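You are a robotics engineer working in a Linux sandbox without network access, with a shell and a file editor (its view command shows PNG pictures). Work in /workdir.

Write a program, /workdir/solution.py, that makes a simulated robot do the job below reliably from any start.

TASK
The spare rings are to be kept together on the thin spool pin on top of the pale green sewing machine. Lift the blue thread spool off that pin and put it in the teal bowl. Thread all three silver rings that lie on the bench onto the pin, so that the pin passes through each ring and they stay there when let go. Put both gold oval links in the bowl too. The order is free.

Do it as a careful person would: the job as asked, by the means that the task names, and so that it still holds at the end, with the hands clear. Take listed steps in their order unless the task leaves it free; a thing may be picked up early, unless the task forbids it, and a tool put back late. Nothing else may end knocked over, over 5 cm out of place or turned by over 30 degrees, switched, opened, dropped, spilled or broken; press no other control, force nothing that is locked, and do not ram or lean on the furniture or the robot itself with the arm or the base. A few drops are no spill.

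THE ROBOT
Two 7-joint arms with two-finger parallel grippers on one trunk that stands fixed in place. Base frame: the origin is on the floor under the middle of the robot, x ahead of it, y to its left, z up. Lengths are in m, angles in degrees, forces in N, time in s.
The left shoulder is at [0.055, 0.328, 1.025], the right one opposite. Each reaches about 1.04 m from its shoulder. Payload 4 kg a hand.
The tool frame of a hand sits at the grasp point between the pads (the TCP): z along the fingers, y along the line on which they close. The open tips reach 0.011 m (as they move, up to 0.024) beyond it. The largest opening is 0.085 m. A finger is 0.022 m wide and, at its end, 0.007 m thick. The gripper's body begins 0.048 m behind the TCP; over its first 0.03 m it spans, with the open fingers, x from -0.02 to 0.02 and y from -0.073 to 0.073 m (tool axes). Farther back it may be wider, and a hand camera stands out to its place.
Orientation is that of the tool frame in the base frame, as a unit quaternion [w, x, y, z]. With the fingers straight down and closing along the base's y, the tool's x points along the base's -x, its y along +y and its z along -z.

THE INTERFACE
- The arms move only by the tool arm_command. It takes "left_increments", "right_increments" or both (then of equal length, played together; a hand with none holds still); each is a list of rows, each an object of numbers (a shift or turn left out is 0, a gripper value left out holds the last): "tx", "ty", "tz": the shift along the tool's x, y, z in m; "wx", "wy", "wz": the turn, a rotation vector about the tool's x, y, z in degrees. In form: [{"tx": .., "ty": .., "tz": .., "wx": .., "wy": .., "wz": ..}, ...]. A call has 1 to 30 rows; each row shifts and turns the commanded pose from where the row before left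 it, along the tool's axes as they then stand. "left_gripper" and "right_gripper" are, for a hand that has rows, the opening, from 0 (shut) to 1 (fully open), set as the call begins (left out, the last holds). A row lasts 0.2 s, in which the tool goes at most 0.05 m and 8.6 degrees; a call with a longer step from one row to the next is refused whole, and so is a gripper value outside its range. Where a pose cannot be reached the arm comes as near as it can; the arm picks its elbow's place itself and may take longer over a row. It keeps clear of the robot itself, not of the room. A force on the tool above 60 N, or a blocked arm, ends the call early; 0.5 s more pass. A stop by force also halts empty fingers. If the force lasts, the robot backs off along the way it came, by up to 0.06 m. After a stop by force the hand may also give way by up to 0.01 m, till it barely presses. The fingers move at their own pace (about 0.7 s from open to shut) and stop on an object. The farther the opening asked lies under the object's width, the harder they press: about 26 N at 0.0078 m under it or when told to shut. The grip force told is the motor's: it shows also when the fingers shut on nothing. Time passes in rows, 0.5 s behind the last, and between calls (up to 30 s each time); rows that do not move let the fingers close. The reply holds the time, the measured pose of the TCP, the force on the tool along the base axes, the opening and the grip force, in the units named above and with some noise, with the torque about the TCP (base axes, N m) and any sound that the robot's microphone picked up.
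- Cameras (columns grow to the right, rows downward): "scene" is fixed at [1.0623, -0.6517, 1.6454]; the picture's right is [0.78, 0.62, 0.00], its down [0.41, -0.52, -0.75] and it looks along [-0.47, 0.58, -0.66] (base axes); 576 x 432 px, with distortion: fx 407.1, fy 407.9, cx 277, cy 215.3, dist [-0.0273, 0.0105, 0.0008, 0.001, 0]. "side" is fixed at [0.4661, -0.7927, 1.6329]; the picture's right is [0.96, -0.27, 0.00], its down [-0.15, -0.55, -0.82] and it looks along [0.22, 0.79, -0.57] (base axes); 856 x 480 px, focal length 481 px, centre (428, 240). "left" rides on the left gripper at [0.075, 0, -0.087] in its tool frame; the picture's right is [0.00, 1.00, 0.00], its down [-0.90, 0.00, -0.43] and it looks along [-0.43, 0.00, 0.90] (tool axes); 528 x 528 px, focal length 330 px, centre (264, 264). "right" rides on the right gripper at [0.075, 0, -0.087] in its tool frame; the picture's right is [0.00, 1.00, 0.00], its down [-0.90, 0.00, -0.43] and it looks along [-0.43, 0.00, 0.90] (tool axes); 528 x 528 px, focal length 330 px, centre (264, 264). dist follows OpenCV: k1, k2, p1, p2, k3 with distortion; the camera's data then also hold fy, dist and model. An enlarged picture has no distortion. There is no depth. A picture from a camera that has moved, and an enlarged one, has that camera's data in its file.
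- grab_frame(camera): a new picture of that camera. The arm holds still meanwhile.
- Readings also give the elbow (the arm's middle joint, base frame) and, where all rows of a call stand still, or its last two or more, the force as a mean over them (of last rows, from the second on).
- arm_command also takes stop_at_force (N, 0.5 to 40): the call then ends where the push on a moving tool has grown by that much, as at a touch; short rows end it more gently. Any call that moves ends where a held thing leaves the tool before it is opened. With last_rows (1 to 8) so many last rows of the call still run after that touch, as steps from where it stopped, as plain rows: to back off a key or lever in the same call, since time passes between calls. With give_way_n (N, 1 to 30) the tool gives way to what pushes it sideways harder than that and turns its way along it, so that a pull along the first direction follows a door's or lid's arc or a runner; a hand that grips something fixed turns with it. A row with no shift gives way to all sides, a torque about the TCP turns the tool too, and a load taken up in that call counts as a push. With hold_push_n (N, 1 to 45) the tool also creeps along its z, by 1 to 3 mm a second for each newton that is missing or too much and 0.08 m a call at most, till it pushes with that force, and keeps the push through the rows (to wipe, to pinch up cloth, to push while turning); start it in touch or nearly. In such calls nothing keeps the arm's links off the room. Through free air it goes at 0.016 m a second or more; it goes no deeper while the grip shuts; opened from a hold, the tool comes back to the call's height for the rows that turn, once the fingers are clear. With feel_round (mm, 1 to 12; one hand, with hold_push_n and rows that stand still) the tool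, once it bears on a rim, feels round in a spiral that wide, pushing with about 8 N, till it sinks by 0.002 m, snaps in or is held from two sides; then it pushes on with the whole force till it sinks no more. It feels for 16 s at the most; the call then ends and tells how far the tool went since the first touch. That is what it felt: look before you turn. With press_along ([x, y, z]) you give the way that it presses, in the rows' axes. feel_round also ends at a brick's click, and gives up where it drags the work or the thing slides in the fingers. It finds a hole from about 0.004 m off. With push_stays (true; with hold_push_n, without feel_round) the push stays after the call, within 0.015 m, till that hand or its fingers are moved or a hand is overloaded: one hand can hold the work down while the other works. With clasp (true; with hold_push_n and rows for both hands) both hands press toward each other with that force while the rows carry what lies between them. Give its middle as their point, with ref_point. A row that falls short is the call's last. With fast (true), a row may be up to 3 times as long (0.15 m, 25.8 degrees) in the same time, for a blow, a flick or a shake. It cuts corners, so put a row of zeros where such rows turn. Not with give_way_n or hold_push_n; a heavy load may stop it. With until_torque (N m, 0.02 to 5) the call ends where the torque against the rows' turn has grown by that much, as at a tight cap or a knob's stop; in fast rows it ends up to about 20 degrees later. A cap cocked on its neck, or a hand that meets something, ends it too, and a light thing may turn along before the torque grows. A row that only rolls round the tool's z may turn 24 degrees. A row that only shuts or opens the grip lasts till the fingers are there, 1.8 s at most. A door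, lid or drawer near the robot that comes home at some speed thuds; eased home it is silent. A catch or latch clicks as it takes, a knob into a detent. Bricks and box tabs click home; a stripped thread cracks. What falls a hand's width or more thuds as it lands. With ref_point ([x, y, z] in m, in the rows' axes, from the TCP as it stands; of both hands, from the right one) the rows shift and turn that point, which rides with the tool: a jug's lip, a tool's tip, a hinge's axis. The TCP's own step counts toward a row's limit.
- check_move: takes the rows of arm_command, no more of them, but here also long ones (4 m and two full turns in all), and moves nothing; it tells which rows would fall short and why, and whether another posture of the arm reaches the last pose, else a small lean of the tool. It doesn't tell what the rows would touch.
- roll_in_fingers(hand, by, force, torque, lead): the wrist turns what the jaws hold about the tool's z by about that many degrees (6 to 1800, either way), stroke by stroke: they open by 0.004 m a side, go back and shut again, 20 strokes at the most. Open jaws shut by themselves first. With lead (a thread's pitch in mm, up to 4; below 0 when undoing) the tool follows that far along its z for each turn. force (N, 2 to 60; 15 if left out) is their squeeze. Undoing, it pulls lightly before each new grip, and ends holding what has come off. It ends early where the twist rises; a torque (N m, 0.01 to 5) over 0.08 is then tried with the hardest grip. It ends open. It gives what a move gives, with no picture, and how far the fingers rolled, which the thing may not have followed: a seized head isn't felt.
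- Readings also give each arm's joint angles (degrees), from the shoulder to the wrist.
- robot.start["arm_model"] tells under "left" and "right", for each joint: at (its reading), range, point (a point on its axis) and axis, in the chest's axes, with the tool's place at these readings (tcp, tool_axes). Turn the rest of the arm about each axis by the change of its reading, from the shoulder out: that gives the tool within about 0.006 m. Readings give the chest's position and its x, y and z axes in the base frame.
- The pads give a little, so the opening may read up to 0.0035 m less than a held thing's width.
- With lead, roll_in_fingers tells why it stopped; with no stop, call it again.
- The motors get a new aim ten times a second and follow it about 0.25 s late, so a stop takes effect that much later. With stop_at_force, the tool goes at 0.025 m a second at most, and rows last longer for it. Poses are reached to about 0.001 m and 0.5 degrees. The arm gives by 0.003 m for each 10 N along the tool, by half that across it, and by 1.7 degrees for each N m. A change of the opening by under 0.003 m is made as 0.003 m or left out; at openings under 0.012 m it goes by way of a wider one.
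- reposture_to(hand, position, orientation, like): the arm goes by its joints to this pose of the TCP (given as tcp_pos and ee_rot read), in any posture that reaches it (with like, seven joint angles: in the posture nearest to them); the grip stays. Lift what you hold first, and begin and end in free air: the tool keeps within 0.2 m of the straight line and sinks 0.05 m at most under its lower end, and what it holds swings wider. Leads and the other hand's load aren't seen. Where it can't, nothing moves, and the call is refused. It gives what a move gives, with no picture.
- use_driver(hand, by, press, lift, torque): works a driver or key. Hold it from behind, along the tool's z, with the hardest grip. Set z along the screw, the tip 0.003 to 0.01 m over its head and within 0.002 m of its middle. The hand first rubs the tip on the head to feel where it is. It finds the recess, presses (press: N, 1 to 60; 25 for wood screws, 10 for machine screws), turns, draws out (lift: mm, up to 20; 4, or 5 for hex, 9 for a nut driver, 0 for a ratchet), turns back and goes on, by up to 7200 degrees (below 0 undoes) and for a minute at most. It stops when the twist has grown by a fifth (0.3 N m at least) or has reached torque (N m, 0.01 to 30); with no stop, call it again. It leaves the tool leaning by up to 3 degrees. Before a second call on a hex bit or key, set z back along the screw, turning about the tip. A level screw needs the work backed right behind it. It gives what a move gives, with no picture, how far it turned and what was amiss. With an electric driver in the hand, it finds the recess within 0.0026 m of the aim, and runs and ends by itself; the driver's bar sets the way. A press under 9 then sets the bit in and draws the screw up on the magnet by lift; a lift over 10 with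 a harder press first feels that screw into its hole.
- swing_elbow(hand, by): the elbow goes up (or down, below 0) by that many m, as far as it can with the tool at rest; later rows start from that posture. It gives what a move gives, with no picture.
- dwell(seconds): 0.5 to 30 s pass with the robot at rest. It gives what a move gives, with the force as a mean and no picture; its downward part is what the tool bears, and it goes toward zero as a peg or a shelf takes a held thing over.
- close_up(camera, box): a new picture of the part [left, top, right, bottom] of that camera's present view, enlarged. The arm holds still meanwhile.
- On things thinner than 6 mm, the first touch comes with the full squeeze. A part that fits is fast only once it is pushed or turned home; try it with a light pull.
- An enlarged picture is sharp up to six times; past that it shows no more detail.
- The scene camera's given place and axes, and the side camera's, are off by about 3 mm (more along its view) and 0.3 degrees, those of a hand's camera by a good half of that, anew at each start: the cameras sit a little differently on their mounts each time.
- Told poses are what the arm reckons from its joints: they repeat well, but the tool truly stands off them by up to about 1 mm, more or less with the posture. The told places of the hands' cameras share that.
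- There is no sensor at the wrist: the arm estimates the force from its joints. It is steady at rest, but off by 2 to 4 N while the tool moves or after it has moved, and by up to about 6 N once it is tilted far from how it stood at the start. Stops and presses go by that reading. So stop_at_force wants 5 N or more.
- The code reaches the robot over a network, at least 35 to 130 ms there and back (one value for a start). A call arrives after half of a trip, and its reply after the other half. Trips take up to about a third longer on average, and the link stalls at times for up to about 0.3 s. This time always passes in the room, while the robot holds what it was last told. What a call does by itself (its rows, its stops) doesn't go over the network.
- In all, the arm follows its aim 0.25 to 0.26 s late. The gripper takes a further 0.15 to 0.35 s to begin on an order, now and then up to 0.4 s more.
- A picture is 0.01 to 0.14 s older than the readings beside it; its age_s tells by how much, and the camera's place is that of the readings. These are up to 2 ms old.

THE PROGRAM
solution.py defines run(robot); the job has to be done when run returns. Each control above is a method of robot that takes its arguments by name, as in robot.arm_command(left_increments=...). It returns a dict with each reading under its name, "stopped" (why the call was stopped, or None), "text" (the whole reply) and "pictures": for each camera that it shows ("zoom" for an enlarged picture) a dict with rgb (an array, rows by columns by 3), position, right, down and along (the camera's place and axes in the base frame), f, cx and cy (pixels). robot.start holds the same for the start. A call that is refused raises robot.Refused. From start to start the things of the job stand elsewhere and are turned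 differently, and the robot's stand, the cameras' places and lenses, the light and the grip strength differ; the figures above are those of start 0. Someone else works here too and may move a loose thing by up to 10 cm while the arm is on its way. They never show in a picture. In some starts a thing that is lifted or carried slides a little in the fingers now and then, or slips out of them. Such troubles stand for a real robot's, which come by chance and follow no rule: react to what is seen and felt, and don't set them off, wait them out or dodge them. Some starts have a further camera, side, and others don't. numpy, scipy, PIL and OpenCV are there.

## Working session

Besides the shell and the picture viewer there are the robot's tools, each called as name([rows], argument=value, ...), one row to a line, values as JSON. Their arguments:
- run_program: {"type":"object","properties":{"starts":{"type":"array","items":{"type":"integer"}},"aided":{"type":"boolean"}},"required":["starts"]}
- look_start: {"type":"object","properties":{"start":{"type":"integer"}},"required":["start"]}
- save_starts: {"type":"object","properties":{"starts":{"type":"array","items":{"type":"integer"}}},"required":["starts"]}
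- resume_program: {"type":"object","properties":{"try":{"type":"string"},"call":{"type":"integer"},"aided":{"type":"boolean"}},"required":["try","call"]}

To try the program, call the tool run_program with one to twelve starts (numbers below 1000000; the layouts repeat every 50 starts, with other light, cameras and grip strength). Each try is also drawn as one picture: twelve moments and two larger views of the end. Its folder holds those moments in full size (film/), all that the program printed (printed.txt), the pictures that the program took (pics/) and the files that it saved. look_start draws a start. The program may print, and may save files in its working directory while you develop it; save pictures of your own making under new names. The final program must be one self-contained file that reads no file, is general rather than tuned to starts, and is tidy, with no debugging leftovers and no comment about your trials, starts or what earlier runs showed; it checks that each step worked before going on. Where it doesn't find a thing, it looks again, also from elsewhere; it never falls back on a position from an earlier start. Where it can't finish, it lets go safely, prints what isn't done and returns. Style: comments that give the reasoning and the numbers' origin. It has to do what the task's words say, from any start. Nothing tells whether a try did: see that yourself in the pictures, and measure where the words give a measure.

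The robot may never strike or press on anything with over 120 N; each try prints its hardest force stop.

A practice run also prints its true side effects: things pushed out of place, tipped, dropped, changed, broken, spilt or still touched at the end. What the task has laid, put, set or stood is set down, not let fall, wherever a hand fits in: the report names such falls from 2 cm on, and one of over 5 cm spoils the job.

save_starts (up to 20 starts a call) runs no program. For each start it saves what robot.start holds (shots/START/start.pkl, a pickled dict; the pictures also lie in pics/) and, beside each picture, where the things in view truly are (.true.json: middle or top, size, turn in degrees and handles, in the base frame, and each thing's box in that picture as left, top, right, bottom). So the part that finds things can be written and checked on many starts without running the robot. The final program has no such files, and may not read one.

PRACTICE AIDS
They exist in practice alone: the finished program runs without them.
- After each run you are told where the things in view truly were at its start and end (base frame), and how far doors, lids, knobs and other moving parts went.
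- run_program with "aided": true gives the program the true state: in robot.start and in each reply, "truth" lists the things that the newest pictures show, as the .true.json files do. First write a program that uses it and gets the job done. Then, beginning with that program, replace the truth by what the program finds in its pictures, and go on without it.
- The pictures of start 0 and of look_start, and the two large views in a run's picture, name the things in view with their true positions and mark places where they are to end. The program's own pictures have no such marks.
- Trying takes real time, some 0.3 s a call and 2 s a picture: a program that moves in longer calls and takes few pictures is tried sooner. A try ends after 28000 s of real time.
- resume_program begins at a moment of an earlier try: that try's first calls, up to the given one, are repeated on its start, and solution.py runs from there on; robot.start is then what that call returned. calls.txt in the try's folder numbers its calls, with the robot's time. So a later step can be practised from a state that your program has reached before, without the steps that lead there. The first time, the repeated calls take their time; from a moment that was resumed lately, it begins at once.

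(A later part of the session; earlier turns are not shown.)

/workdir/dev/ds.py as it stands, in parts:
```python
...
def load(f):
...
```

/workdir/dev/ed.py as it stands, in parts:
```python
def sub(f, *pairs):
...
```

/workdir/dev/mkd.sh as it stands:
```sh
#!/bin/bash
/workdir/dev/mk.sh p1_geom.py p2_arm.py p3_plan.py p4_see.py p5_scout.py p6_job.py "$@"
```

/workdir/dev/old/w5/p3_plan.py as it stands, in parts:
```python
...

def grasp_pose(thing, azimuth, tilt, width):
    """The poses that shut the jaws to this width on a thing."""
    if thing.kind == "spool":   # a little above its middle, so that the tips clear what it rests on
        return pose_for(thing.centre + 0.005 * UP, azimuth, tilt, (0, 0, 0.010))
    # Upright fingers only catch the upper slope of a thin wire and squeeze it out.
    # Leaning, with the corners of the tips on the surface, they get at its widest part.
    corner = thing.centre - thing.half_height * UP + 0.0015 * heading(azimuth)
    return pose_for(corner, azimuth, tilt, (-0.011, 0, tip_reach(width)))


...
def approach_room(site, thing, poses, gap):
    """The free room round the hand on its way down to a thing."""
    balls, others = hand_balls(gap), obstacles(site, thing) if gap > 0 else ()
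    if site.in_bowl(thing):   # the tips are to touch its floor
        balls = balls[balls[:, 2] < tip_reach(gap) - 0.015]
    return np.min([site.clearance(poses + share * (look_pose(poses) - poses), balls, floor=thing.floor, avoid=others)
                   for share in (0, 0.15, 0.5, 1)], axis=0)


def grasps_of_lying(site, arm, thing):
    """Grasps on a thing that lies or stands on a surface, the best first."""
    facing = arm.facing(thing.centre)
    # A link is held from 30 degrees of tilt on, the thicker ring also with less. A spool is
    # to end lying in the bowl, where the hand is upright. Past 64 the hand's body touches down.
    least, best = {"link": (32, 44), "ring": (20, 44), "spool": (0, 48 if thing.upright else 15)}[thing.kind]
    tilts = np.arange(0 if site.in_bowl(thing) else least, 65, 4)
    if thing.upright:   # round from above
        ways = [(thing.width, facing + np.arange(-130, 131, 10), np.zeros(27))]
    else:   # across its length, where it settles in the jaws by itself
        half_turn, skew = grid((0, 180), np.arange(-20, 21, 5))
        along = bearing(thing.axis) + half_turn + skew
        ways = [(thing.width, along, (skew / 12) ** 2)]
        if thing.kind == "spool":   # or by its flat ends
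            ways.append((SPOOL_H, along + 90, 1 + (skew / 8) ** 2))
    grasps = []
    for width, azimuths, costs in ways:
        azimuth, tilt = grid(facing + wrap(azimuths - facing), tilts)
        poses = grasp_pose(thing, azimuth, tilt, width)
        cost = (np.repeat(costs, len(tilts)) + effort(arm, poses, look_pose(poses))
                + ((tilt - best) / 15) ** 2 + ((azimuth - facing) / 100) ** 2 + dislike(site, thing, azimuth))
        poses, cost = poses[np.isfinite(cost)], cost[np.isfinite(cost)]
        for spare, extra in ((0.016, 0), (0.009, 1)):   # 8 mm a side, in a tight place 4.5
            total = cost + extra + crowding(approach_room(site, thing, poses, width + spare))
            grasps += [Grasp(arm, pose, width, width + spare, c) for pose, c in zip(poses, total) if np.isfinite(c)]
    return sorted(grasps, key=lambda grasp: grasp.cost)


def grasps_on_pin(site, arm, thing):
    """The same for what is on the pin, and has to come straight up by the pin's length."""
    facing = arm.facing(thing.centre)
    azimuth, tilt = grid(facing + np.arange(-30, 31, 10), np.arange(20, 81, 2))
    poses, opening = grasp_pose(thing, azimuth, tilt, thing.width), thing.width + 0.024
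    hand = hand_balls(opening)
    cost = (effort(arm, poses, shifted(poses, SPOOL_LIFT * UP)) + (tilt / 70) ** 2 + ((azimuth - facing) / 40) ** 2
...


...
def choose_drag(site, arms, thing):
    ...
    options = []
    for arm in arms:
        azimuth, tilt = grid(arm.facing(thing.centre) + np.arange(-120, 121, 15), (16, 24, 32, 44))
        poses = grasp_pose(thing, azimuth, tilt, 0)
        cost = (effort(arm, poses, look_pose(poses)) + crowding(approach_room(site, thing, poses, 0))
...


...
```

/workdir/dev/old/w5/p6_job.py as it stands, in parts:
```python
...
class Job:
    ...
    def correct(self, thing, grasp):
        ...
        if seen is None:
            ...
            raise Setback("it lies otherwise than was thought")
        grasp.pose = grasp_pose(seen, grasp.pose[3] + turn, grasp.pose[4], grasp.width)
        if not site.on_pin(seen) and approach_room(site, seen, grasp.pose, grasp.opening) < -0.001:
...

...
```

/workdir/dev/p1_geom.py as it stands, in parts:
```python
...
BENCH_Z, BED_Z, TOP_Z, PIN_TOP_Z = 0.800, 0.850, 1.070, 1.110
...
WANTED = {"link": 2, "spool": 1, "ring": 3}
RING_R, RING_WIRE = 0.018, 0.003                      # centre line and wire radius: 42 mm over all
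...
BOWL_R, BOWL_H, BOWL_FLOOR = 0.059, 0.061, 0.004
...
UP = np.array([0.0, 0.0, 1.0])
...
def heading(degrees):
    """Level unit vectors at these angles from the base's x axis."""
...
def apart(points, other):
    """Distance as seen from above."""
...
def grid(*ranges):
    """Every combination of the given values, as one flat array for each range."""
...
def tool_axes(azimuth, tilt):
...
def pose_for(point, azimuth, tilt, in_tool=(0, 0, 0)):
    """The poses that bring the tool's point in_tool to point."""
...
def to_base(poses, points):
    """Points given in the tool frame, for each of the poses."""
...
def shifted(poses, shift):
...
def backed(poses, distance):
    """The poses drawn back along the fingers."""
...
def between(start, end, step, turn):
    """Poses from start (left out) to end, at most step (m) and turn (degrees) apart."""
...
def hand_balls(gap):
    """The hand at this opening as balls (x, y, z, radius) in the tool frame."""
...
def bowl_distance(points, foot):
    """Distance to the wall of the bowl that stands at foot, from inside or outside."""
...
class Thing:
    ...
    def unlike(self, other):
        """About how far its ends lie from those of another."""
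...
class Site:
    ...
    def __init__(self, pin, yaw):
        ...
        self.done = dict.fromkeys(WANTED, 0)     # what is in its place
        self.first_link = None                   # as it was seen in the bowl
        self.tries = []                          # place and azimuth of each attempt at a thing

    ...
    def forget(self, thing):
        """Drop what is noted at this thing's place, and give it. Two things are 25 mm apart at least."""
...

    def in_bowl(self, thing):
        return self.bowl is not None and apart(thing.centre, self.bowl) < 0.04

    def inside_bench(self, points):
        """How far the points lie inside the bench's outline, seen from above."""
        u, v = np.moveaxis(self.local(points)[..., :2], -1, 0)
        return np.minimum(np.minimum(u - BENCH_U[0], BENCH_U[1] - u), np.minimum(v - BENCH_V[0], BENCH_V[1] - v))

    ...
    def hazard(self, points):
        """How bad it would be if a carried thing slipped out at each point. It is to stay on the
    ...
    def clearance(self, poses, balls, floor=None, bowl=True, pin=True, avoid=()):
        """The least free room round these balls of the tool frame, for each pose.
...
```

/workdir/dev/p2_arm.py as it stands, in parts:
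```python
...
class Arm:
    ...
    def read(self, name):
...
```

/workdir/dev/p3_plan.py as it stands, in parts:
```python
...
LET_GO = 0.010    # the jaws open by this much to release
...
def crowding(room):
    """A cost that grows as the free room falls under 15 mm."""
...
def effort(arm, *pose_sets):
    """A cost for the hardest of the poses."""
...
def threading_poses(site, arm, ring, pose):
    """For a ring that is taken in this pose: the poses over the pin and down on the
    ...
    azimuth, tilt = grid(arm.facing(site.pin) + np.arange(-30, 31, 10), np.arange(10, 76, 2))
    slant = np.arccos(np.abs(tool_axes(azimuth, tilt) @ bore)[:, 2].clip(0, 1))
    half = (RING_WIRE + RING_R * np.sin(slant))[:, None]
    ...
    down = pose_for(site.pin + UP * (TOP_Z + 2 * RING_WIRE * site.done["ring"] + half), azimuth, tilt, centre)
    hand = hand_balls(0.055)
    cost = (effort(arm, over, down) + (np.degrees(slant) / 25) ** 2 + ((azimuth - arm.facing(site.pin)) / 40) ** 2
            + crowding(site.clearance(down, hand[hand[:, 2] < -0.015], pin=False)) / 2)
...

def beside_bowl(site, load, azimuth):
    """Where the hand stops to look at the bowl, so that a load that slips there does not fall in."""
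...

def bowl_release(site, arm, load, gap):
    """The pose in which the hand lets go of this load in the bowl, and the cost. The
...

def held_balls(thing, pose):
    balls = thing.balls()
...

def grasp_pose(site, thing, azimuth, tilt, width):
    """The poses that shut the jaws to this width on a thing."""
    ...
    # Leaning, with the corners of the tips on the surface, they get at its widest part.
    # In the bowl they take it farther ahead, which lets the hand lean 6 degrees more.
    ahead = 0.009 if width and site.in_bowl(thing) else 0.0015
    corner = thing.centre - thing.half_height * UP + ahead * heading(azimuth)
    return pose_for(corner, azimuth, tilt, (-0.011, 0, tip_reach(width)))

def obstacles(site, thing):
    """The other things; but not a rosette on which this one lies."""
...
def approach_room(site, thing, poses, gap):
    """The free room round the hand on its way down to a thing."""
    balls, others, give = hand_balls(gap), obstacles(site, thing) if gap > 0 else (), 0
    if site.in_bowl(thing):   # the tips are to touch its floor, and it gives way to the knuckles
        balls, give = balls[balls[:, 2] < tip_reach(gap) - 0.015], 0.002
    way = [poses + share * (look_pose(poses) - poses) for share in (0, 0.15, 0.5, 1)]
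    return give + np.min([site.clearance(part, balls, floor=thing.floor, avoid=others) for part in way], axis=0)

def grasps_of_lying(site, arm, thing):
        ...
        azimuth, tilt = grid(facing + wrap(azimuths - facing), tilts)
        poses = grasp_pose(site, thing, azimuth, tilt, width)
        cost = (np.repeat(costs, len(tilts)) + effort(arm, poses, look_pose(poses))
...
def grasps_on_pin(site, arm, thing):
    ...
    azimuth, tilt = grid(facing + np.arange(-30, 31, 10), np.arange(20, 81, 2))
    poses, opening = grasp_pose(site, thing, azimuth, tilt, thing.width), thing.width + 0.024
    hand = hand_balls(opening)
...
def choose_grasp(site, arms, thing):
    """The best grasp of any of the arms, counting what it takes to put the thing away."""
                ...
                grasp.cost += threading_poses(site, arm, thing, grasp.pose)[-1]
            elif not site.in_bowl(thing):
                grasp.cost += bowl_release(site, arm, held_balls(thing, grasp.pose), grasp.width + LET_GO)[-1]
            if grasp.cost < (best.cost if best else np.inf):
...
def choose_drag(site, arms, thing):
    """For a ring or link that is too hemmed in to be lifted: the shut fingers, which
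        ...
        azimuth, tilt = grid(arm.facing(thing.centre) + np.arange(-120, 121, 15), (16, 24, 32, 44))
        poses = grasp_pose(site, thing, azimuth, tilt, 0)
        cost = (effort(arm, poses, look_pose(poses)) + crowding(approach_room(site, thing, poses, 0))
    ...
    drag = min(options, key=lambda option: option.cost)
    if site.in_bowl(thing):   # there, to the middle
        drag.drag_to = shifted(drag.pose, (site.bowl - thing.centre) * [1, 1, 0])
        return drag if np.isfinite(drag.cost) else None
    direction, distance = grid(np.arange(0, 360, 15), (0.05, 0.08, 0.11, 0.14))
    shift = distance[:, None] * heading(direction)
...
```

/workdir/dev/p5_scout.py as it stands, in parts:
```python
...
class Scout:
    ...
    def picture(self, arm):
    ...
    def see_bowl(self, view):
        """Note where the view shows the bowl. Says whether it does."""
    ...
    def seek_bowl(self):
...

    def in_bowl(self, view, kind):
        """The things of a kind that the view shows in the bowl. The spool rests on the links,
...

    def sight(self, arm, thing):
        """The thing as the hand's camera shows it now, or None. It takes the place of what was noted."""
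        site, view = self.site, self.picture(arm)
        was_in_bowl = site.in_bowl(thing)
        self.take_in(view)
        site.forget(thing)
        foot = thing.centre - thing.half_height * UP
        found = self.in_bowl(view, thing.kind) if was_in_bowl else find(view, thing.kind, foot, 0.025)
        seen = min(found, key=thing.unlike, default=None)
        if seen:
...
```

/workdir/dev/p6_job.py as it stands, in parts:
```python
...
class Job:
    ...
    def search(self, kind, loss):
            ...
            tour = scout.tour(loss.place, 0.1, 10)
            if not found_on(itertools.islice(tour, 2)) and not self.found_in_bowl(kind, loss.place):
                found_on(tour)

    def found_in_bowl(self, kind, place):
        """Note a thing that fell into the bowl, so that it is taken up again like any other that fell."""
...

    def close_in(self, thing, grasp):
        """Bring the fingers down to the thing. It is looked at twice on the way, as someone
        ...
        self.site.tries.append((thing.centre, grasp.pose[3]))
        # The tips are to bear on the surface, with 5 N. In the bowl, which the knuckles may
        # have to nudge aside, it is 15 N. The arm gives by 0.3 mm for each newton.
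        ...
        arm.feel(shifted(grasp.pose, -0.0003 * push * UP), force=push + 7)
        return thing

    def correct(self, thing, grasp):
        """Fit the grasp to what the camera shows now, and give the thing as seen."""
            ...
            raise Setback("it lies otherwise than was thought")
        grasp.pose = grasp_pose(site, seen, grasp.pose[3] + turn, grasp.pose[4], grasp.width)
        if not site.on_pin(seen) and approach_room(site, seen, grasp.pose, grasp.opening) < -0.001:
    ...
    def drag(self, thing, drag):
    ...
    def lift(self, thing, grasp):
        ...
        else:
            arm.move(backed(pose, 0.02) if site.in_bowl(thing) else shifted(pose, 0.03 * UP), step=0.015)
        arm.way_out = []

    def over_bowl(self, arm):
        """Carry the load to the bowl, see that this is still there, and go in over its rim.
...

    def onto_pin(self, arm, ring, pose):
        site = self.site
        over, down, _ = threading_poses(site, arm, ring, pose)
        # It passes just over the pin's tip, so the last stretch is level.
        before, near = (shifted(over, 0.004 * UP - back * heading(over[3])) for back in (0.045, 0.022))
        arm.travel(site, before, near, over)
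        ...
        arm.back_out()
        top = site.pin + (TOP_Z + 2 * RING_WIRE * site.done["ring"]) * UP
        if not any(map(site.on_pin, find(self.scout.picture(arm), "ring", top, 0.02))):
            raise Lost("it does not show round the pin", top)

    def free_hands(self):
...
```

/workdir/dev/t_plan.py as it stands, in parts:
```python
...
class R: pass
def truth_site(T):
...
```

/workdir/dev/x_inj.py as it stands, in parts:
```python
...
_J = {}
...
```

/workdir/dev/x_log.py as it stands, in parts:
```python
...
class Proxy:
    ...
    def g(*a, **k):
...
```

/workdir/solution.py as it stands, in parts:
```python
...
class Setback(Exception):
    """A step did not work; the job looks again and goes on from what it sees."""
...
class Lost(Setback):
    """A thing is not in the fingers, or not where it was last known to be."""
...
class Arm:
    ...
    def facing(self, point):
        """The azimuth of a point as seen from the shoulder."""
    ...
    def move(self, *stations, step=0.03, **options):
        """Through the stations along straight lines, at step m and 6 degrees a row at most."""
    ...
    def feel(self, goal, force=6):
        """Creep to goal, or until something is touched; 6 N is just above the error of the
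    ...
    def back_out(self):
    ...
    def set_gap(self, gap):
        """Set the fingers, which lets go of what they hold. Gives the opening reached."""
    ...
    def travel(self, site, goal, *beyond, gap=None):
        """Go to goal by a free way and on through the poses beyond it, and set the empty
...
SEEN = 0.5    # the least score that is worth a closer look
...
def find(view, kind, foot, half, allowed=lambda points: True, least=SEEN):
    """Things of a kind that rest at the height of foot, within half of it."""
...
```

```bash
cd /workdir/dev; cat x_log.py x_inj.py sum.py ed.py; cat mk.sh; cat t_route.py; ls /workdir /workdir/runs 2>/dev/null | head -80
```

```text
# ---- development only: log to a file
import json, traceback, time as _time
np.set_printoptions(precision=4, suppress=True, linewidth=190)
_L = open('log.txt', 'w')
_S = dict(truth=None, n=0, t=0, pics=[])
def LOG(*a): print('[%5.1f #%d]' % (_S['t'], _S['n']), *a, file=_L, flush=True)
class Proxy:
    def __init__(s, r): s.r, s.start, s.Refused = r, r.start, r.Refused
    def __getattr__(s, name):
        def call(**k):
            out = getattr(s.r, name)(**k); _S['n'] += 1; _S['t'] = out.get('time', _S['t'])
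            if name == 'grab_frame':
                _S['truth'] = out.get('truth')
                p = out['pictures'][k['camera']]
                _S['pics'].append(dict(tag=traceback.extract_stack()[-3].name, camera=k['camera'], zoom=False, position=list(map(float, p['position'])), truth=out.get('truth') or [], aim=None, gap=None))
                json.dump(_S['pics'], open('shots.json', 'w'), default=str)
            if out.get('stopped'): LOG('   stopped:', out['stopped'][:90])
            if 'thud' in out.get('text', ''): LOG('   THUD')
            return out
        return call
_NAMES = {'ring': 'harness ring', 'link': 'hook link', 'spool': 'thread spool'}
def _err(t):
    T = [np.array(x['centre']) for x in (_S['truth'] or []) if x['name'] == _NAMES.get(t.kind) and 'centre' in x]
    return '' if not T else 'err %s' % (min((t.centre - c for c in T), key=np.linalg.norm) * 1000).round(1)
def _th(t): return 'None' if not t else '%s %s %s %.2f' % (t.kind, t.centre.round(3), 'up' if t.upright else 'yaw %.0f' % bearing(t.axis), t.score)
def _st(arm): return '%s %s gap %.4f F %s q %s' % (arm.hand, arm.measured().round(3), arm.read('finger_gap'), arm.read('ft_force'), np.round(arm.read('joint angles')).astype(int))
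def _wrap(owner, name, after=None, before=None):
    f = owner[name] if isinstance(owner, dict) else getattr(owner, name)
    def g(*a, **k):
        if before: LOG(name, before(*a, **k))
        try: r = f(*a, **k)
        except Setback as e:
            if not getattr(e, 'logged', 0): e.logged = 1; LOG('!!', name, type(e).__name__, e, getattr(e, 'place', ''))
            raise
        if after: LOG(' ' + name, after(r, *a, **k))
        return r
    owner.__setitem__(name, g) if isinstance(owner, dict) else setattr(owner, name, g)
_G = globals()
_gr = lambda g, *a: 'None' if g is None else '%s %s open %.3f cost %.1f %s' % (g.arm.hand, g.pose.round(3), g.opening, g.cost, '' if g.drag_to is None else g.drag_to.round(3))
_wrap(_G, 'find_machine', lambda r, *a: (r[0] and (r[0].pin, round(r[0].yaw, 1)), round(r[1], 2)))
_wrap(_G, 'choose_grasp', _gr); _wrap(_G, 'choose_drag', _gr)
_wrap(Scout, 'picture', lambda r, s, arm: _st(arm))
_wrap(Scout, 'see_bowl', lambda r, s, v: (r, s.site.bowl))
_wrap(Scout, 'take_in', lambda r, s, *a: ' | '.join(_th(t) for t in s.site.things if t.kind != 'rosette'))
_wrap(Scout, 'sight', lambda r, *a: _th(r) + ' ' + (_err(r) if r else ''))
_wrap(Scout, 'in_bowl', lambda r, *a: ' | '.join(_th(t) + ' ' + _err(t) for t in r))
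_wrap(Arm, 'feel', lambda r, arm, *a, **k: '%.4f %s' % (r, _st(arm)))
_wrap(Arm, 'set_gap', lambda r, arm, g: '%.4f -> %.4f' % (g, r))
_wrap(Arm, 'take_posture', lambda r, arm: _st(arm), lambda arm: _st(arm))
_wrap(Arm, 'route', lambda r, arm, site, *a: [list(site.local(p[:3]).round(2).tolist()) for p in r])
_wrap(Arm, 'move')
_wrap(Job, 'put_away', lambda r, j, t: j.site.done, lambda j, t: _th(t))
_wrap(Job, 'search', lambda r, j, *a: j.site.done, lambda j, k, l: (k, l and (l.place, l.silent)))
_wrap(Job, 'inspect', lambda r, j: j.site.done, lambda j: '')
_wrap(Job, 'found_in_bowl', lambda r, j, *a: r)
for _n in ('correct', 'lift', 'free_hands', 'over_bowl', 'let_go_in_bowl', 'onto_pin', 'drag'): _wrap(Job, _n)
_run = run
def run(robot):
    _run(Proxy(robot))

# ---- development only: open the fingers at chosen places, to practise the recovery
_J = {}
_put = Job.put_away
def _put2(job, thing):
    _J['job'], _J['kind'], _J['from_bowl'] = job, thing.kind, job.site.in_bowl(thing)
    return _put(job, thing)
Job.put_away = _put2
_play = Arm.play
def _play2(arm, poses, **o):
    if arm.load is not None and not _J['from_bowl']:
        site = _J['job'].site
        for rule in PLAN:
            kind, index, test = rule
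            if kind != _J['kind'] or site.done[kind] != index: continue
            fine = np.vstack([between(a, b, 0.003, 5) for a, b in zip([arm.aim, *poses], poses)])
            for p in fine:
                c = to_base(p, arm.load[:, :3]).mean(0)
                if test(site.local(c), apart(c, site.bowl)):
                    PLAN.remove(rule)
                    i = int(np.argmin(np.linalg.norm((np.array(poses) - p)[:, :3], axis=1)))
                    head = [*poses[:max(i - 1, 0)]]
                    _play(arm, head + list(between(head[-1] if head else arm.aim, p, 0.03, 6)))
                    place, asked = arm.load_place(), arm.asked
                    arm.load = None
                    _play(arm, [arm.aim], **arm.gripper(arm.gap + 0.012)); heard = arm.reading['text']
                    _play(arm, [arm.aim] * 3, **arm.gripper(asked)); heard += arm.reading['text']
                    LOG('INJECT', kind, index, site.local(place), 'thud' in heard)
                    raise Lost('injected drop', place, silent='thud' not in heard)
    return _play(arm, poses, **o)
Arm.play = _play2
INBOWL = lambda l, r: r < 0.025
TOP = lambda d: lambda l, r: l[2] > 1.1 and np.hypot(*l[:2]) < d
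HIGH = lambda z: lambda l, r: l[2] > z
DOWN = lambda z: lambda l, r: l[2] < z
import sys,re,glob,numpy as np
for r in sorted(sum((glob.glob('/workdir/runs/'+a) for a in sys.argv[1:]),[]),key=lambda r:(r.split('_')[0],int(r.split('start')[1]))):
    try: L=open(r+'/log.txt').read().split('\n')
    except OSError: print(r,'no log'); continue
    print('==',r.split('/')[-1],L[-2][:14],' '.join(re.sub(r'np.float64|array|[()]| +0\. *\]|  +',' ',l.split('find_machine')[1]).replace('  ',' ') for l in L if 'find_machine' in l))
    E=[np.array(l.split('err [')[1].rstrip('] ').split(),float) for l in L if ' sight ' in l and 'err [' in l]
    Q=np.array([l.split('q [')[1].rstrip('] ').split() for l in L if 'q [' in l],float)
    sc=[float(re.search(r' (\d\.\d\d) ',l.split(']')[2]).group(1)) for l in L if ' sight ' in l and 'None' not in l]
    print('   err',np.round(np.max([np.hypot(*e[:2]) for e in E]),1) if E else '','min score',min(sc) if sc else '','q',np.abs(Q).max(0).astype(int),'drags',sum('choose_drag' in l for l in L),'postures',sum('] take_posture' in l for l in L)-2)
    for l in L:
        if '!!' in l or 'THUD' in l or 'INJECT' in l or 'found_in_bowl' in l or '] search' in l: print('  ',l[:150])
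def sub(f, *pairs):
    s=open(f).read()
    for a,b in pairs:
        if isinstance(a, tuple):
            i=s.index(a[0]); j=s.index(a[1], i); s=s[:i]+b+s[j:]; continue
        assert s.count(a)==1,(f,a,s.count(a))
        s=s.replace(a,b)
    open(f,'w').write(s)
#!/bin/bash
cd /workdir/dev; cat "$@" > ../solution.py; python3 -m py_compile ../solution.py
import sys,json,pickle,time
exec(open('/workdir/dev/t_plan.py').read().split("if __name__")[0])
for s in map(int,sys.argv[1:]):
    r=R(); r.start=pickle.load(open(f'/workdir/shots/{s}/start.pkl','rb'))
    site=truth_site(json.load(open(f'/workdir/shots/{s}/pics/000_scene.true.json'))['things'])
    arms=[Arm(r,'left'),Arm(r,'right')]
    print('start',s,'bowl',site.local(site.bowl)[:2])
    for t in sorted(site.things,key=lambda t:list(WANTED).index(t.kind)):
        t0=time.time(); g=choose_grasp(site,arms,t); t1=time.time()-t0
        if g is None: print(s,t.kind,t.centre,'NONE'); site.forget(t); continue
        a=g.arm; a.aim=a.parking; a.load=None; a.gap=g.opening
        t0=time.time(); n0=len(a.route(site,look_pose(g.pose))); t2=time.time()-t0
        site.forget(t); a.load=held_balls(t,g.pose); a.gap=g.width
        a.aim=shifted(g.pose,(SPOOL_LIFT if t.kind=='spool' else 0.03)*UP)
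        if t.kind=='ring':
            over=threading_poses(site,a,t,g.pose)[0]; goal=shifted(over, 0.004 * UP - 0.045 * heading(over[3])); x=''
        else:
            p,c=bowl_release(site,a,a.load,g.width+LET_GO); goal=beside_bowl(site,a.load,p[3]); x='az %.0f tilt %.0f c %.1f'%(p[3]-site.yaw,p[4],c)
        t0=time.time()
        try: w=[a.aim]+a.route(site,goal)
        except Stuck as e: print(s,t.kind,'STUCK',time.time()-t0); a.load=None; continue
        t3=time.time()-t0
        P=np.vstack([between(p,q,0.005,5) for p,q in zip(w,w[1:])]); L=to_base(P,a.load[:,:3].mean(0)[None])[:,0]
        d=np.linalg.norm(np.diff(L,axis=0),axis=1)
        print(' ',t.kind,a.hand[0],'%.1f %.1f(%d) %.1fs len %.2f haz %.2f'%(t1,t2,n0,t3,d.sum(),site.hazard(L[1:])@d),' '.join('(%d,%d,%d|%d,%d)'%(*(100*site.local(to_base(p,a.load[:,:3].mean(0)[None])[0])).round(),p[3]-site.yaw,p[4]) for p in w),x,flush=True)
        a.load=None
/workdir:
__pycache__
dev
pics
runs
shots
solution.py
start0
tab.py
tab2.py
tab3.py

/workdir/runs:
004_start0
005_start0
006_start0
007_start0
008_start0
009_start1
010_start2
010_start3
011_start3
012_start0
012_start3
013_start0
013_start28
014_start22
014_start23
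014_start4
014_start5
014_start6
014_start7
014_start8
014_start9
015_start5
015_start9
016_start9
017_start10
018_start11
018_start12
018_start13
018_start14
018_start23
018_start7
019_start7
020_start13
020_start3
021_start13
021_start5
```

```bash
cd /workdir/dev; mkdir -p old/w6; cp p*.py x_*.py old/w6/; cat > /tmp/e.py <<'EOF'
import sys; sys.path.insert(0,'/workdir/dev')
from ed import sub
sub('p1_geom.py',
('''    def in_bowl(self, thing):
        return self.bowl is not None and apart(thing.centre, self.bowl) < 0.04

''',''))
sub('p3_plan.py',
(('    slant = np.arccos(np.abs(tool_axes(azimuth, tilt) @ bore)','    hand = hand_balls(0.055)'),
'''    slant = np.arcsin(-(tool_axes(azimuth, tilt) @ bore * heading(azimuth)).sum(-1))   # above 0: the far side is up
    rise = RING_R * np.sin(slant)[:, None]
    # Only the ring's far side has to pass over the pin's tip.
    over = pose_for(site.pin + UP * (PIN_TOP_Z + 0.003 + RING_WIRE - rise), azimuth, tilt, centre)
    down = pose_for(site.pin + UP * (TOP_Z + RING_WIRE * (2 * site.done["ring"] + 1) + abs(rise)), azimuth, tilt, centre)
'''),
('(np.degrees(slant) / 25) ** 2','(np.degrees(slant) / 14) ** 2'),
(('def bowl_release(','def held_balls('),
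'''def depth_in_bowl(load, gap, tilt, ahead):
    """How low over the bowl's foot the middle of a load can be let down, for each of these tilts of the hand
    and distances past the bowl's middle. The hand keeps 5 mm off: the bowl is 3 mm out of round and is seen to 2."""
    height = np.arange(0.104, 0.004, -0.002)
    poses = pose_for(ahead[:, None] * heading(0.0) + height[:, None, None] * UP, 0, tilt, load[:, :3].mean(0))
    balls = np.vstack([hand_balls(gap) + [0, 0, 0, 0.005], load])
    free = (bowl_distance(to_base(poses, balls[:, :3]), np.zeros(3)) > balls[:, 3]).all(-1)
    return height[np.cumprod(free[1:], axis=0).sum(0)]


def bowl_release(site, arm, load, gap):
    """The pose in which the hand lets go of this load in the bowl, and the cost. The
    knuckles are as wide as the bowl, so the more the hand leans, the less deep it gets."""
    tilt, ahead = grid(np.arange(0, 51, 5), (-0.006, 0, 0.006, 0.012))
    azimuths = arm.facing(site.bowl) + np.arange(-120, 121, 15)
    tilt, ahead, height = np.repeat([tilt, ahead, depth_in_bowl(load, gap, tilt, ahead)], len(azimuths), axis=1)
    azimuth = np.resize(azimuths, len(tilt))
    places = site.bowl + ahead[:, None] * heading(azimuth) + height[:, None] * UP
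    poses = pose_for(places, azimuth, tilt, load[:, :3].mean(0))
    beside, hand = beside_bowl(site, load, azimuth), hand_balls(gap)
    room = np.min([site.clearance(poses, hand, floor=BENCH_Z, bowl=False),
                   site.clearance(beside, np.vstack([hand, load]), bowl=False) - 0.01], axis=0)
    cost = (effort(arm, poses, beside) + crowding(room) + site.hazard(beside[:, :3]) / 4
            + ((height - BOWL_FLOOR) / 0.02) ** 2 + (tilt / 40) ** 2 + ((azimuth - arm.facing(site.bowl)) / 90) ** 2)
    best = np.argmin(np.where(height < BOWL_H, cost, np.inf))
    return poses[best], cost[best]


def bowl_entry(site, arm, pose):
    """The stations that take the arm's load 7 mm over the near rim and down the inner wall, to
    end 2 cm above pose. It is carried this low so that it has little way to fall."""
    held = arm.load[:, :3].mean(0)
    end = to_base(pose, held[None])[0] - site.bowl
    ahead = np.linspace(-0.085, end @ heading(pose[3]), 9)
    height = np.maximum(depth_in_bowl(arm.load + [0, 0, 0, 0.007], arm.gap, pose[4], ahead), end[2] + 0.02)
    height = np.maximum.accumulate(height[::-1])[::-1]
    return pose_for(site.bowl + ahead[:, None] * heading(pose[3]) + height[:, None] * UP, *pose[3:], held)


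'''),
('def grasp_pose(site, thing,','def grasp_pose(thing,'),
('''    # In the bowl they take it farther ahead, which lets the hand lean 6 degrees more.
    ahead = 0.009 if width and site.in_bowl(thing) else 0.0015
    corner = thing.centre - thing.half_height * UP + ahead * heading(azimuth)
''','''    corner = thing.centre - thing.half_height * UP + 0.0015 * heading(azimuth)
'''),
(('    balls, others, give =','    way = [poses + share'),'''    balls, others = hand_balls(gap), obstacles(site, thing) if gap > 0 else ()
'''),
('return give + np.min','return np.min'),
('''    if site.in_bowl(thing):
        least, spares = min(least, 12), (0.006,)
''',''),
('poses = grasp_pose(site, thing, azimuth, tilt, width)','poses = grasp_pose(thing, azimuth, tilt, width)'),
('grasp_pose(site, thing, azimuth, tilt, thing.width)','grasp_pose(thing, azimuth, tilt, thing.width)'),
('grasp_pose(site, thing, azimuth, tilt, 0)','grasp_pose(thing, azimuth, tilt, 0)'),
('            elif not site.in_bowl(thing):\n','            else:\n'),
(('    if site.in_bowl(thing):   # there, to','    direction, distance = grid'),''),
)
sub('p5_scout.py',
('        was_in_bowl = site.in_bowl(thing)\n',''),
('''        foot = thing.centre - thing.half_height * UP
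        found = self.in_bowl(view, thing.kind) if was_in_bowl else find(view, thing.kind, foot, 0.025)
''','''        found = find(view, thing.kind, thing.centre - thing.half_height * UP, 0.025)
'''),
(('    def in_bowl(self, view, kind):','    def sight('),'''    def in_bowl(self, arm, kind):
        """The things of a kind that the hand's camera shows in the bowl. The spool rests on the
        links, often at a slant, and then agrees less well; but nothing else in there is blue."""
        view = self.picture(arm)
        foot, least = (BOWL_FLOOR + 0.003, 0.25) if kind == "spool" else (BOWL_FLOOR, SEEN)
        return find(view, kind, self.site.bowl + foot * UP, 0.025, least=least) if self.see_bowl(view) else []

'''))
sub('p6_job.py',
('not self.found_in_bowl(kind, loss.place)','not self.fell_in_bowl(kind, loss.place)'),
(('    def found_in_bowl(','    def close_in('),'''    def fell_in_bowl(self, kind, place):
        """Whether a link or the spool that was lost at this place shows in the bowl. If so, it stays there."""
        site, tips = self.site, np.array([[0, 0, 0.03, 0.004]])
        if kind == "ring" or apart(place, site.bowl) > BOWL_R + 0.05 or place[2] < BENCH_Z + 0.005:
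            return False
        arm, pose, _ = min(((arm, *bowl_release(site, arm, tips, 0.04)) for arm in self.arms), key=lambda way: way[2])
        arm.travel(site, backed(pose, 0.085), gap=0.04)
        for thing in self.scout.in_bowl(arm, kind):
            if all(thing.unlike(old) > 0.005 for old in site.in_bowl if old.kind == kind):
                print(f"{kind}: it fell into the bowl and was not set down by hand")
                site.in_bowl.append(thing)
                site.done[kind] += 1
                return True
        return False

    def put_away(self, thing):
        site = self.site
        grasp = choose_grasp(site, self.arms, thing)
        if thing.kind != "spool" and (grasp is None or grasp.cost > 4.5):
            grasp = choose_drag(site, self.arms, thing) or grasp
        if grasp is None:
            site.tries += 3 * [(thing.centre, 0.0)]   # it gets one more chance when the others are out of the way
            raise Setback("no hand can get at it")
        thing = self.close_in(thing, grasp)
        if grasp.drag_to is not None:
            self.drag(thing, grasp)
            return
        self.lift(thing, grasp)
        if thing.kind == "ring":
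            self.onto_pin(grasp.arm, thing, grasp.pose)
        else:
            self.into_bowl(grasp.arm, thing)
        site.done[thing.kind] += 1

'''),
(('        # The tips are to bear on the surface, with 5 N.','        return thing\n\n    def correct'),
'''        # The tips are to bear on the surface, with 5 N; the arm gives by 0.3 mm for each newton.
        arm.feel(shifted(grasp.pose, -0.0015 * UP), force=12)
'''),
('grasp_pose(site, seen,','grasp_pose(seen,'),
('backed(pose, 0.02) if site.in_bowl(thing) else shifted(pose, 0.03 * UP)','shifted(pose, 0.03 * UP)'),
(('    def over_bowl(','    def onto_pin('),'''    def reach_bowl(self, arm):
        """Carry the load to the bowl and see that this is still there. Gives the pose to let go in."""
        site = self.site
        for _ in range(4):
            bowl = site.bowl
            pose, cost = bowl_release(site, arm, arm.load, arm.gap + LET_GO)
            if not np.isfinite(cost):
                raise Setback("the hand does not get into the bowl")
            arm.travel(site, beside_bowl(site, arm.load, pose[3]))
            if not self.scout.see_bowl(self.scout.picture(arm)):
                self.scout.seek_bowl()
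            elif apart(site.bowl, bowl) < 0.012:
                return shifted(pose, site.bowl - bowl)
        raise Setback("the bowl is not where it was seen")

    def into_bowl(self, arm, thing):
        site, pose = self.site, self.reach_bowl(arm)
        arm.way_out = [backed(pose, 0.085)]
        arm.move(*bowl_entry(site, arm, pose), step=0.02)
        with contextlib.suppress(Lost):   # from this low, it may as well slip out
            if arm.feel(pose) > 0.016:    # more than the links would account for
                raise Setback("the hand meets something before it is down in the bowl")
        arm.set_gap(thing.width + LET_GO)
        arm.back_out()
        inside = self.scout.in_bowl(arm, thing.kind)
        if not inside or apart(pose[:3], site.bowl) > 0.04:
            raise Lost("it does not show in the bowl", pose[:3])
        site.in_bowl.append(inside[0])

'''),
('for back in (0.045, 0.022))','for back in (0.045, 0.013))'),
('# It passes just over the pin\'s tip, so the last stretch is level.','# The last stretch is level, with the ring\'s far side 7 mm over the pin\'s tip.'),
)
sub('p1_geom.py',('        self.first_link = None                   # as it was seen in the bowl\n','        self.in_bowl = []                        # what was seen in there\n'))
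sub('x_log.py',("'found_in_bowl'","'fell_in_bowl'"),("'over_bowl', 'let_go_in_bowl'","'reach_bowl', 'into_bowl'"))
sub('sum.py',("'found_in_bowl'","'fell_in_bowl'"))
sub('x_inj.py',(", _J['from_bowl'] = job, thing.kind, job.site.in_bowl(thing)"," = job, thing.kind"),(" and not _J['from_bowl']",""))
EOF
python3 /tmp/e.py && ./mkd.sh && grep -n "in_bowl" p*.py | grep -v truth; awk 'length>120{print FILENAME": "FNR": "length}' ../solution.py; head -30 t_plan.py
```

```text
p1_geom.py:219:        self.in_bowl = []                        # what was seen in there
p3_plan.py:67:def depth_in_bowl(load, gap, tilt, ahead):
p3_plan.py:82:    tilt, ahead, height = np.repeat([tilt, ahead, depth_in_bowl(load, gap, tilt, ahead)], len(azimuths), axis=1)
p3_plan.py:101:    height = np.maximum(depth_in_bowl(arm.load + [0, 0, 0, 0.007], arm.gap, pose[4], ahead), end[2] + 0.02)
p5_scout.py:132:    def in_bowl(self, arm, kind):
p6_job.py:69:            if not found_on(itertools.islice(tour, 2)) and not self.fell_in_bowl(kind, loss.place):
p6_job.py:72:    def fell_in_bowl(self, kind, place):
p6_job.py:79:        for thing in self.scout.in_bowl(arm, kind):
p6_job.py:80:            if all(thing.unlike(old) > 0.005 for old in site.in_bowl if old.kind == kind):
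p6_job.py:82:                site.in_bowl.append(thing)
p6_job.py:193:        inside = self.scout.in_bowl(arm, thing.kind)
p6_job.py:196:        site.in_bowl.append(inside[0])
../solution.py: 621: 121
import sys,json,pickle,time
exec(open('/workdir/dev/p1_geom.py').read()+open('/workdir/dev/p2_arm.py').read()+open('/workdir/dev/p3_plan.py').read())
np.set_printoptions(precision=3,suppress=True,linewidth=160)
class R: pass
def truth_site(T):
    P=[x for x in T if x['name']=='spool pin'][0]; site=Site(P['top'],P['yaw']+90)
    for x in T:
        if x['name']=='bowl': site.bowl=np.array([*x['centre'][:2],.8])
        k={'harness ring':'ring','hook link':'link','thread spool':'spool'}.get(x['name'])
        if k: site.things.append(Thing(k,np.array(x['centre']),heading(float(x['yaw'])) if k=='link' else UP))
    return site
if __name__=='__main__':
  for s in map(int,sys.argv[1:]):
    r=R(); r.start=pickle.load(open(f'/workdir/shots/{s}/start.pkl','rb'))
    site=truth_site(json.load(open(f'/workdir/shots/{s}/pics/000_scene.true.json'))['things'])
    arms=[Arm(r,'left'),Arm(r,'right')]
    for t in sorted(site.things,key=lambda t:t.kind):
        t0=time.time(); g=choose_grasp(site,arms,t)
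        if g is None: print(s,t.kind,t.centre,'NONE'); continue
        if t.kind=='ring': o=threading_poses(site,g.arm,to_tool(g.pose,t.centre),to_tool(g.pose,g.pose[:3]+UP)); o='pin tilt %.0f cost %.1f'%(o[0][4],o[2])
        else: L=held_balls(t,g.pose); o=bowl_release(site,g.arm,L,g.width+LET_GO); o='bowl tilt %.0f h %.3f cost %.1f'%(o[0][4],to_base(o[0],L[:,:3]).mean(0)[2]-.807,o[1])
        sk=wrap(g.pose[3]-bearing(t.axis),180) if t.kind=='link' else 0
        print(s,t.kind,site.local(t.centre)[:2],g.arm.hand,'rel az %.0f tilt %.0f skew %.0f'%(g.pose[3]-g.arm.facing(t.centre),g.pose[4],sk),'open %.3f cost %.1f'%(g.opening,g.cost),o,'%.1fs'%(time.time()-t0),flush=True)
```

```bash
cd /workdir/dev; cat > /tmp/e.py <<'EOF'
import sys; sys.path.insert(0,'/workdir/dev')
from ed import sub
sub('p3_plan.py',
('''    best = np.argmin(np.where(height < BOWL_H, cost, np.inf))
''','''    cost[height > BOWL_H] = np.inf
    best = np.argmin(cost)
'''),
('''    down = pose_for(site.pin + UP * (TOP_Z + RING_WIRE * (2 * site.done["ring"] + 1) + abs(rise)), azimuth, tilt, centre)
''','''    down = pose_for(site.stack_top() + UP * (RING_WIRE + np.abs(rise)), azimuth, tilt, centre)
'''))
sub('p1_geom.py',('''    def inside_bench(self, points):''','''    def stack_top(self):
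        """The point of the pin on which the next ring comes to rest."""
        return self.pin + (TOP_Z + 2 * RING_WIRE * self.done["ring"]) * UP

    def inside_bench(self, points):'''))
sub('p6_job.py',('it fell into the bowl and was not set down by hand','it is in the bowl, but may have fallen in instead of being set down'),
('''        top = site.pin + (TOP_Z + 2 * RING_WIRE * site.done["ring"]) * UP
        if not any(map(site.on_pin, find(self.scout.picture(arm), "ring", top, 0.02))):
            raise Lost("it does not show round the pin", top)
''','''        if not any(map(site.on_pin, find(self.scout.picture(arm), "ring", site.stack_top(), 0.02))):
            raise Lost("it does not show round the pin", site.stack_top())
'''))
EOF
python3 /tmp/e.py && ./mkd.sh
cat > t_entry.py <<'EOF'
import sys,json,pickle,time
exec(open('/workdir/dev/t_plan.py').read().split("if __name__")[0])
for s in map(int,sys.argv[1:]):
    r=R(); r.start=pickle.load(open(f'/workdir/shots/{s}/start.pkl','rb'))
    site=truth_site(json.load(open(f'/workdir/shots/{s}/pics/000_scene.true.json'))['things'])
    arms=[Arm(r,'left'),Arm(r,'right')]
    print('start',s)
    for t in sorted(site.things,key=lambda t:list(WANTED).index(t.kind)):
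        t0=time.time(); g=choose_grasp(site,arms,t); t1=time.time()-t0
        site.forget(t)
        if g is None: print('  NONE',t.kind); continue
        a=g.arm; a.load=held_balls(t,g.pose); a.gap=g.width
        if t.kind=='ring':
            over,down,c=threading_poses(site,a,t,g.pose); B=to_base(over,a.load[:,:3])
            print('  ring %.1fs grasp tilt %.0f pin tilt %.0f lowest %.3f cost %.1f'%(t1,g.pose[4],over[4],B[:,2].min()-.003,g.cost))
        else:
            p,c=bowl_release(site,a,a.load,g.width+LET_GO); E=bowl_entry(site,a,p)
            w=[beside_bowl(site,a.load,p[3]),*E]
            P=np.vstack([between(x,y,0.001,1) for x,y in zip(w,w[1:])])
            room=lambda b:(bowl_distance(to_base(P,b[:,:3]),site.bowl)-b[:,3]).min()
            L=to_base(E,a.load[:,:3]); low=(L[...,2]-a.load[:,3]).min(1); ah=(L.mean(1)-site.bowl)@heading(p[3])
            print('  %s %.1fs grasp %.0f bowl tilt %.0f room load %.1f hand %.1f other %.0f'%(t.kind,t1,g.pose[4],p[4],1000*room(a.load),1000*room(hand_balls(a.gap)),1000*site.clearance(P,a.balls(),bowl=False).min()),' '.join('%d:%d'%(1000*x,1000*(y-.8)) for x,y in zip(ah,low)))
        a.load=None
EOF
python3 t_entry.py 0 5 13 23
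```

```text
start 0
  link 4.9s grasp 40 bowl tilt 15 room load 5.3 hand 8.3 other 24 -85:68 -74:68 -63:64 -53:58 -42:54 -31:48 -21:26 -10:24 0:24
  link 1.4s grasp 32 bowl tilt 15 room load 5.2 hand 8.5 other 25 -85:67 -74:67 -63:65 -53:61 -42:57 -31:55 -21:35 -10:25 0:25
  spool 9.2s grasp 56 bowl tilt 10 room load 6.6 hand 16.5 other 24 -85:68 -75:68 -65:68 -55:68 -45:66 -35:58 -25:46 -15:24 -5:24
  ring 0.2s grasp tilt 48 pin tilt 52 lowest 1.110 cost 0.2
  ring 0.6s grasp tilt 48 pin tilt 52 lowest 1.111 cost 0.3
  ring 0.4s grasp tilt 48 pin tilt 52 lowest 1.110 cost 0.2
start 5
  link 4.8s grasp 44 bowl tilt 15 room load 5.5 hand 8.4 other 25 -85:69 -75:69 -65:63 -55:59 -45:53 -35:47 -25:35 -15:25 -6:25
  link 3.7s grasp 40 bowl tilt 15 room load 5.3 hand 8.3 other 24 -84:68 -74:68 -63:64 -53:58 -42:54 -31:48 -21:26 -10:24 0:24
  spool 9.4s grasp 60 bowl tilt 0 room load 6.4 hand 15.7 other 24 -84:68 -75:68 -65:68 -55:68 -45:68 -35:62 -25:46 -15:24 -5:24
  ring 0.6s grasp tilt 48 pin tilt 54 lowest 1.109 cost 0.4
  ring 0.5s grasp tilt 48 pin tilt 54 lowest 1.109 cost 0.4
  ring 0.7s grasp tilt 48 pin tilt 54 lowest 1.109 cost 0.4
start 13
  link 3.7s grasp 44 bowl tilt 15 room load 5.5 hand 7.4 other 25 -84:69 -75:69 -65:63 -55:57 -45:53 -35:47 -25:35 -15:25 -6:25
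  link 4.3s grasp 40 bowl tilt 15 room load 5.3 hand 8.3 other 24 -85:68 -74:68 -63:64 -53:58 -42:54 -31:48 -21:26 -10:24 0:24
  spool 6.8s grasp 72 bowl tilt 5 room load 6.2 hand 15.9 other 25 -85:69 -74:69 -63:69 -53:69 -42:69 -31:59 -21:33 -10:25 0:25
  ring 0.9s grasp tilt 52 pin tilt 58 lowest 1.109 cost 0.8
  ring 0.2s grasp tilt 52 pin tilt 58 lowest 1.109 cost 0.7
  ring 0.8s grasp tilt 52 pin tilt 58 lowest 1.109 cost 0.8
start 23
  link 1.2s grasp 56 bowl tilt 15 room load 6.4 hand 7.4 other 24 -84:68 -75:68 -65:66 -55:58 -45:48 -35:40 -25:24 -15:24 -6:24
  link 1.6s grasp 36 bowl tilt 10 room load 5.7 hand 8.5 other 24 -85:68 -75:68 -65:64 -55:60 -45:54 -35:50 -25:38 -15:24 -6:24
  spool 9.5s grasp 26 bowl tilt 5 room load 6.0 hand 16.4 other 24 -85:68 -75:68 -65:68 -55:66 -45:64 -35:60 -25:48 -15:24 -5:24
  ring 0.3s grasp tilt 44 pin tilt 44 lowest 1.113 cost 0.2
  ring 0.2s grasp tilt 48 pin tilt 48 lowest 1.113 cost 0.2
  ring 0.5s grasp tilt 44 pin tilt 44 lowest 1.113 cost 0.0
```

```bash
cd /workdir/dev; ./mkd.sh x_log.py
```

```text
(no output)
```

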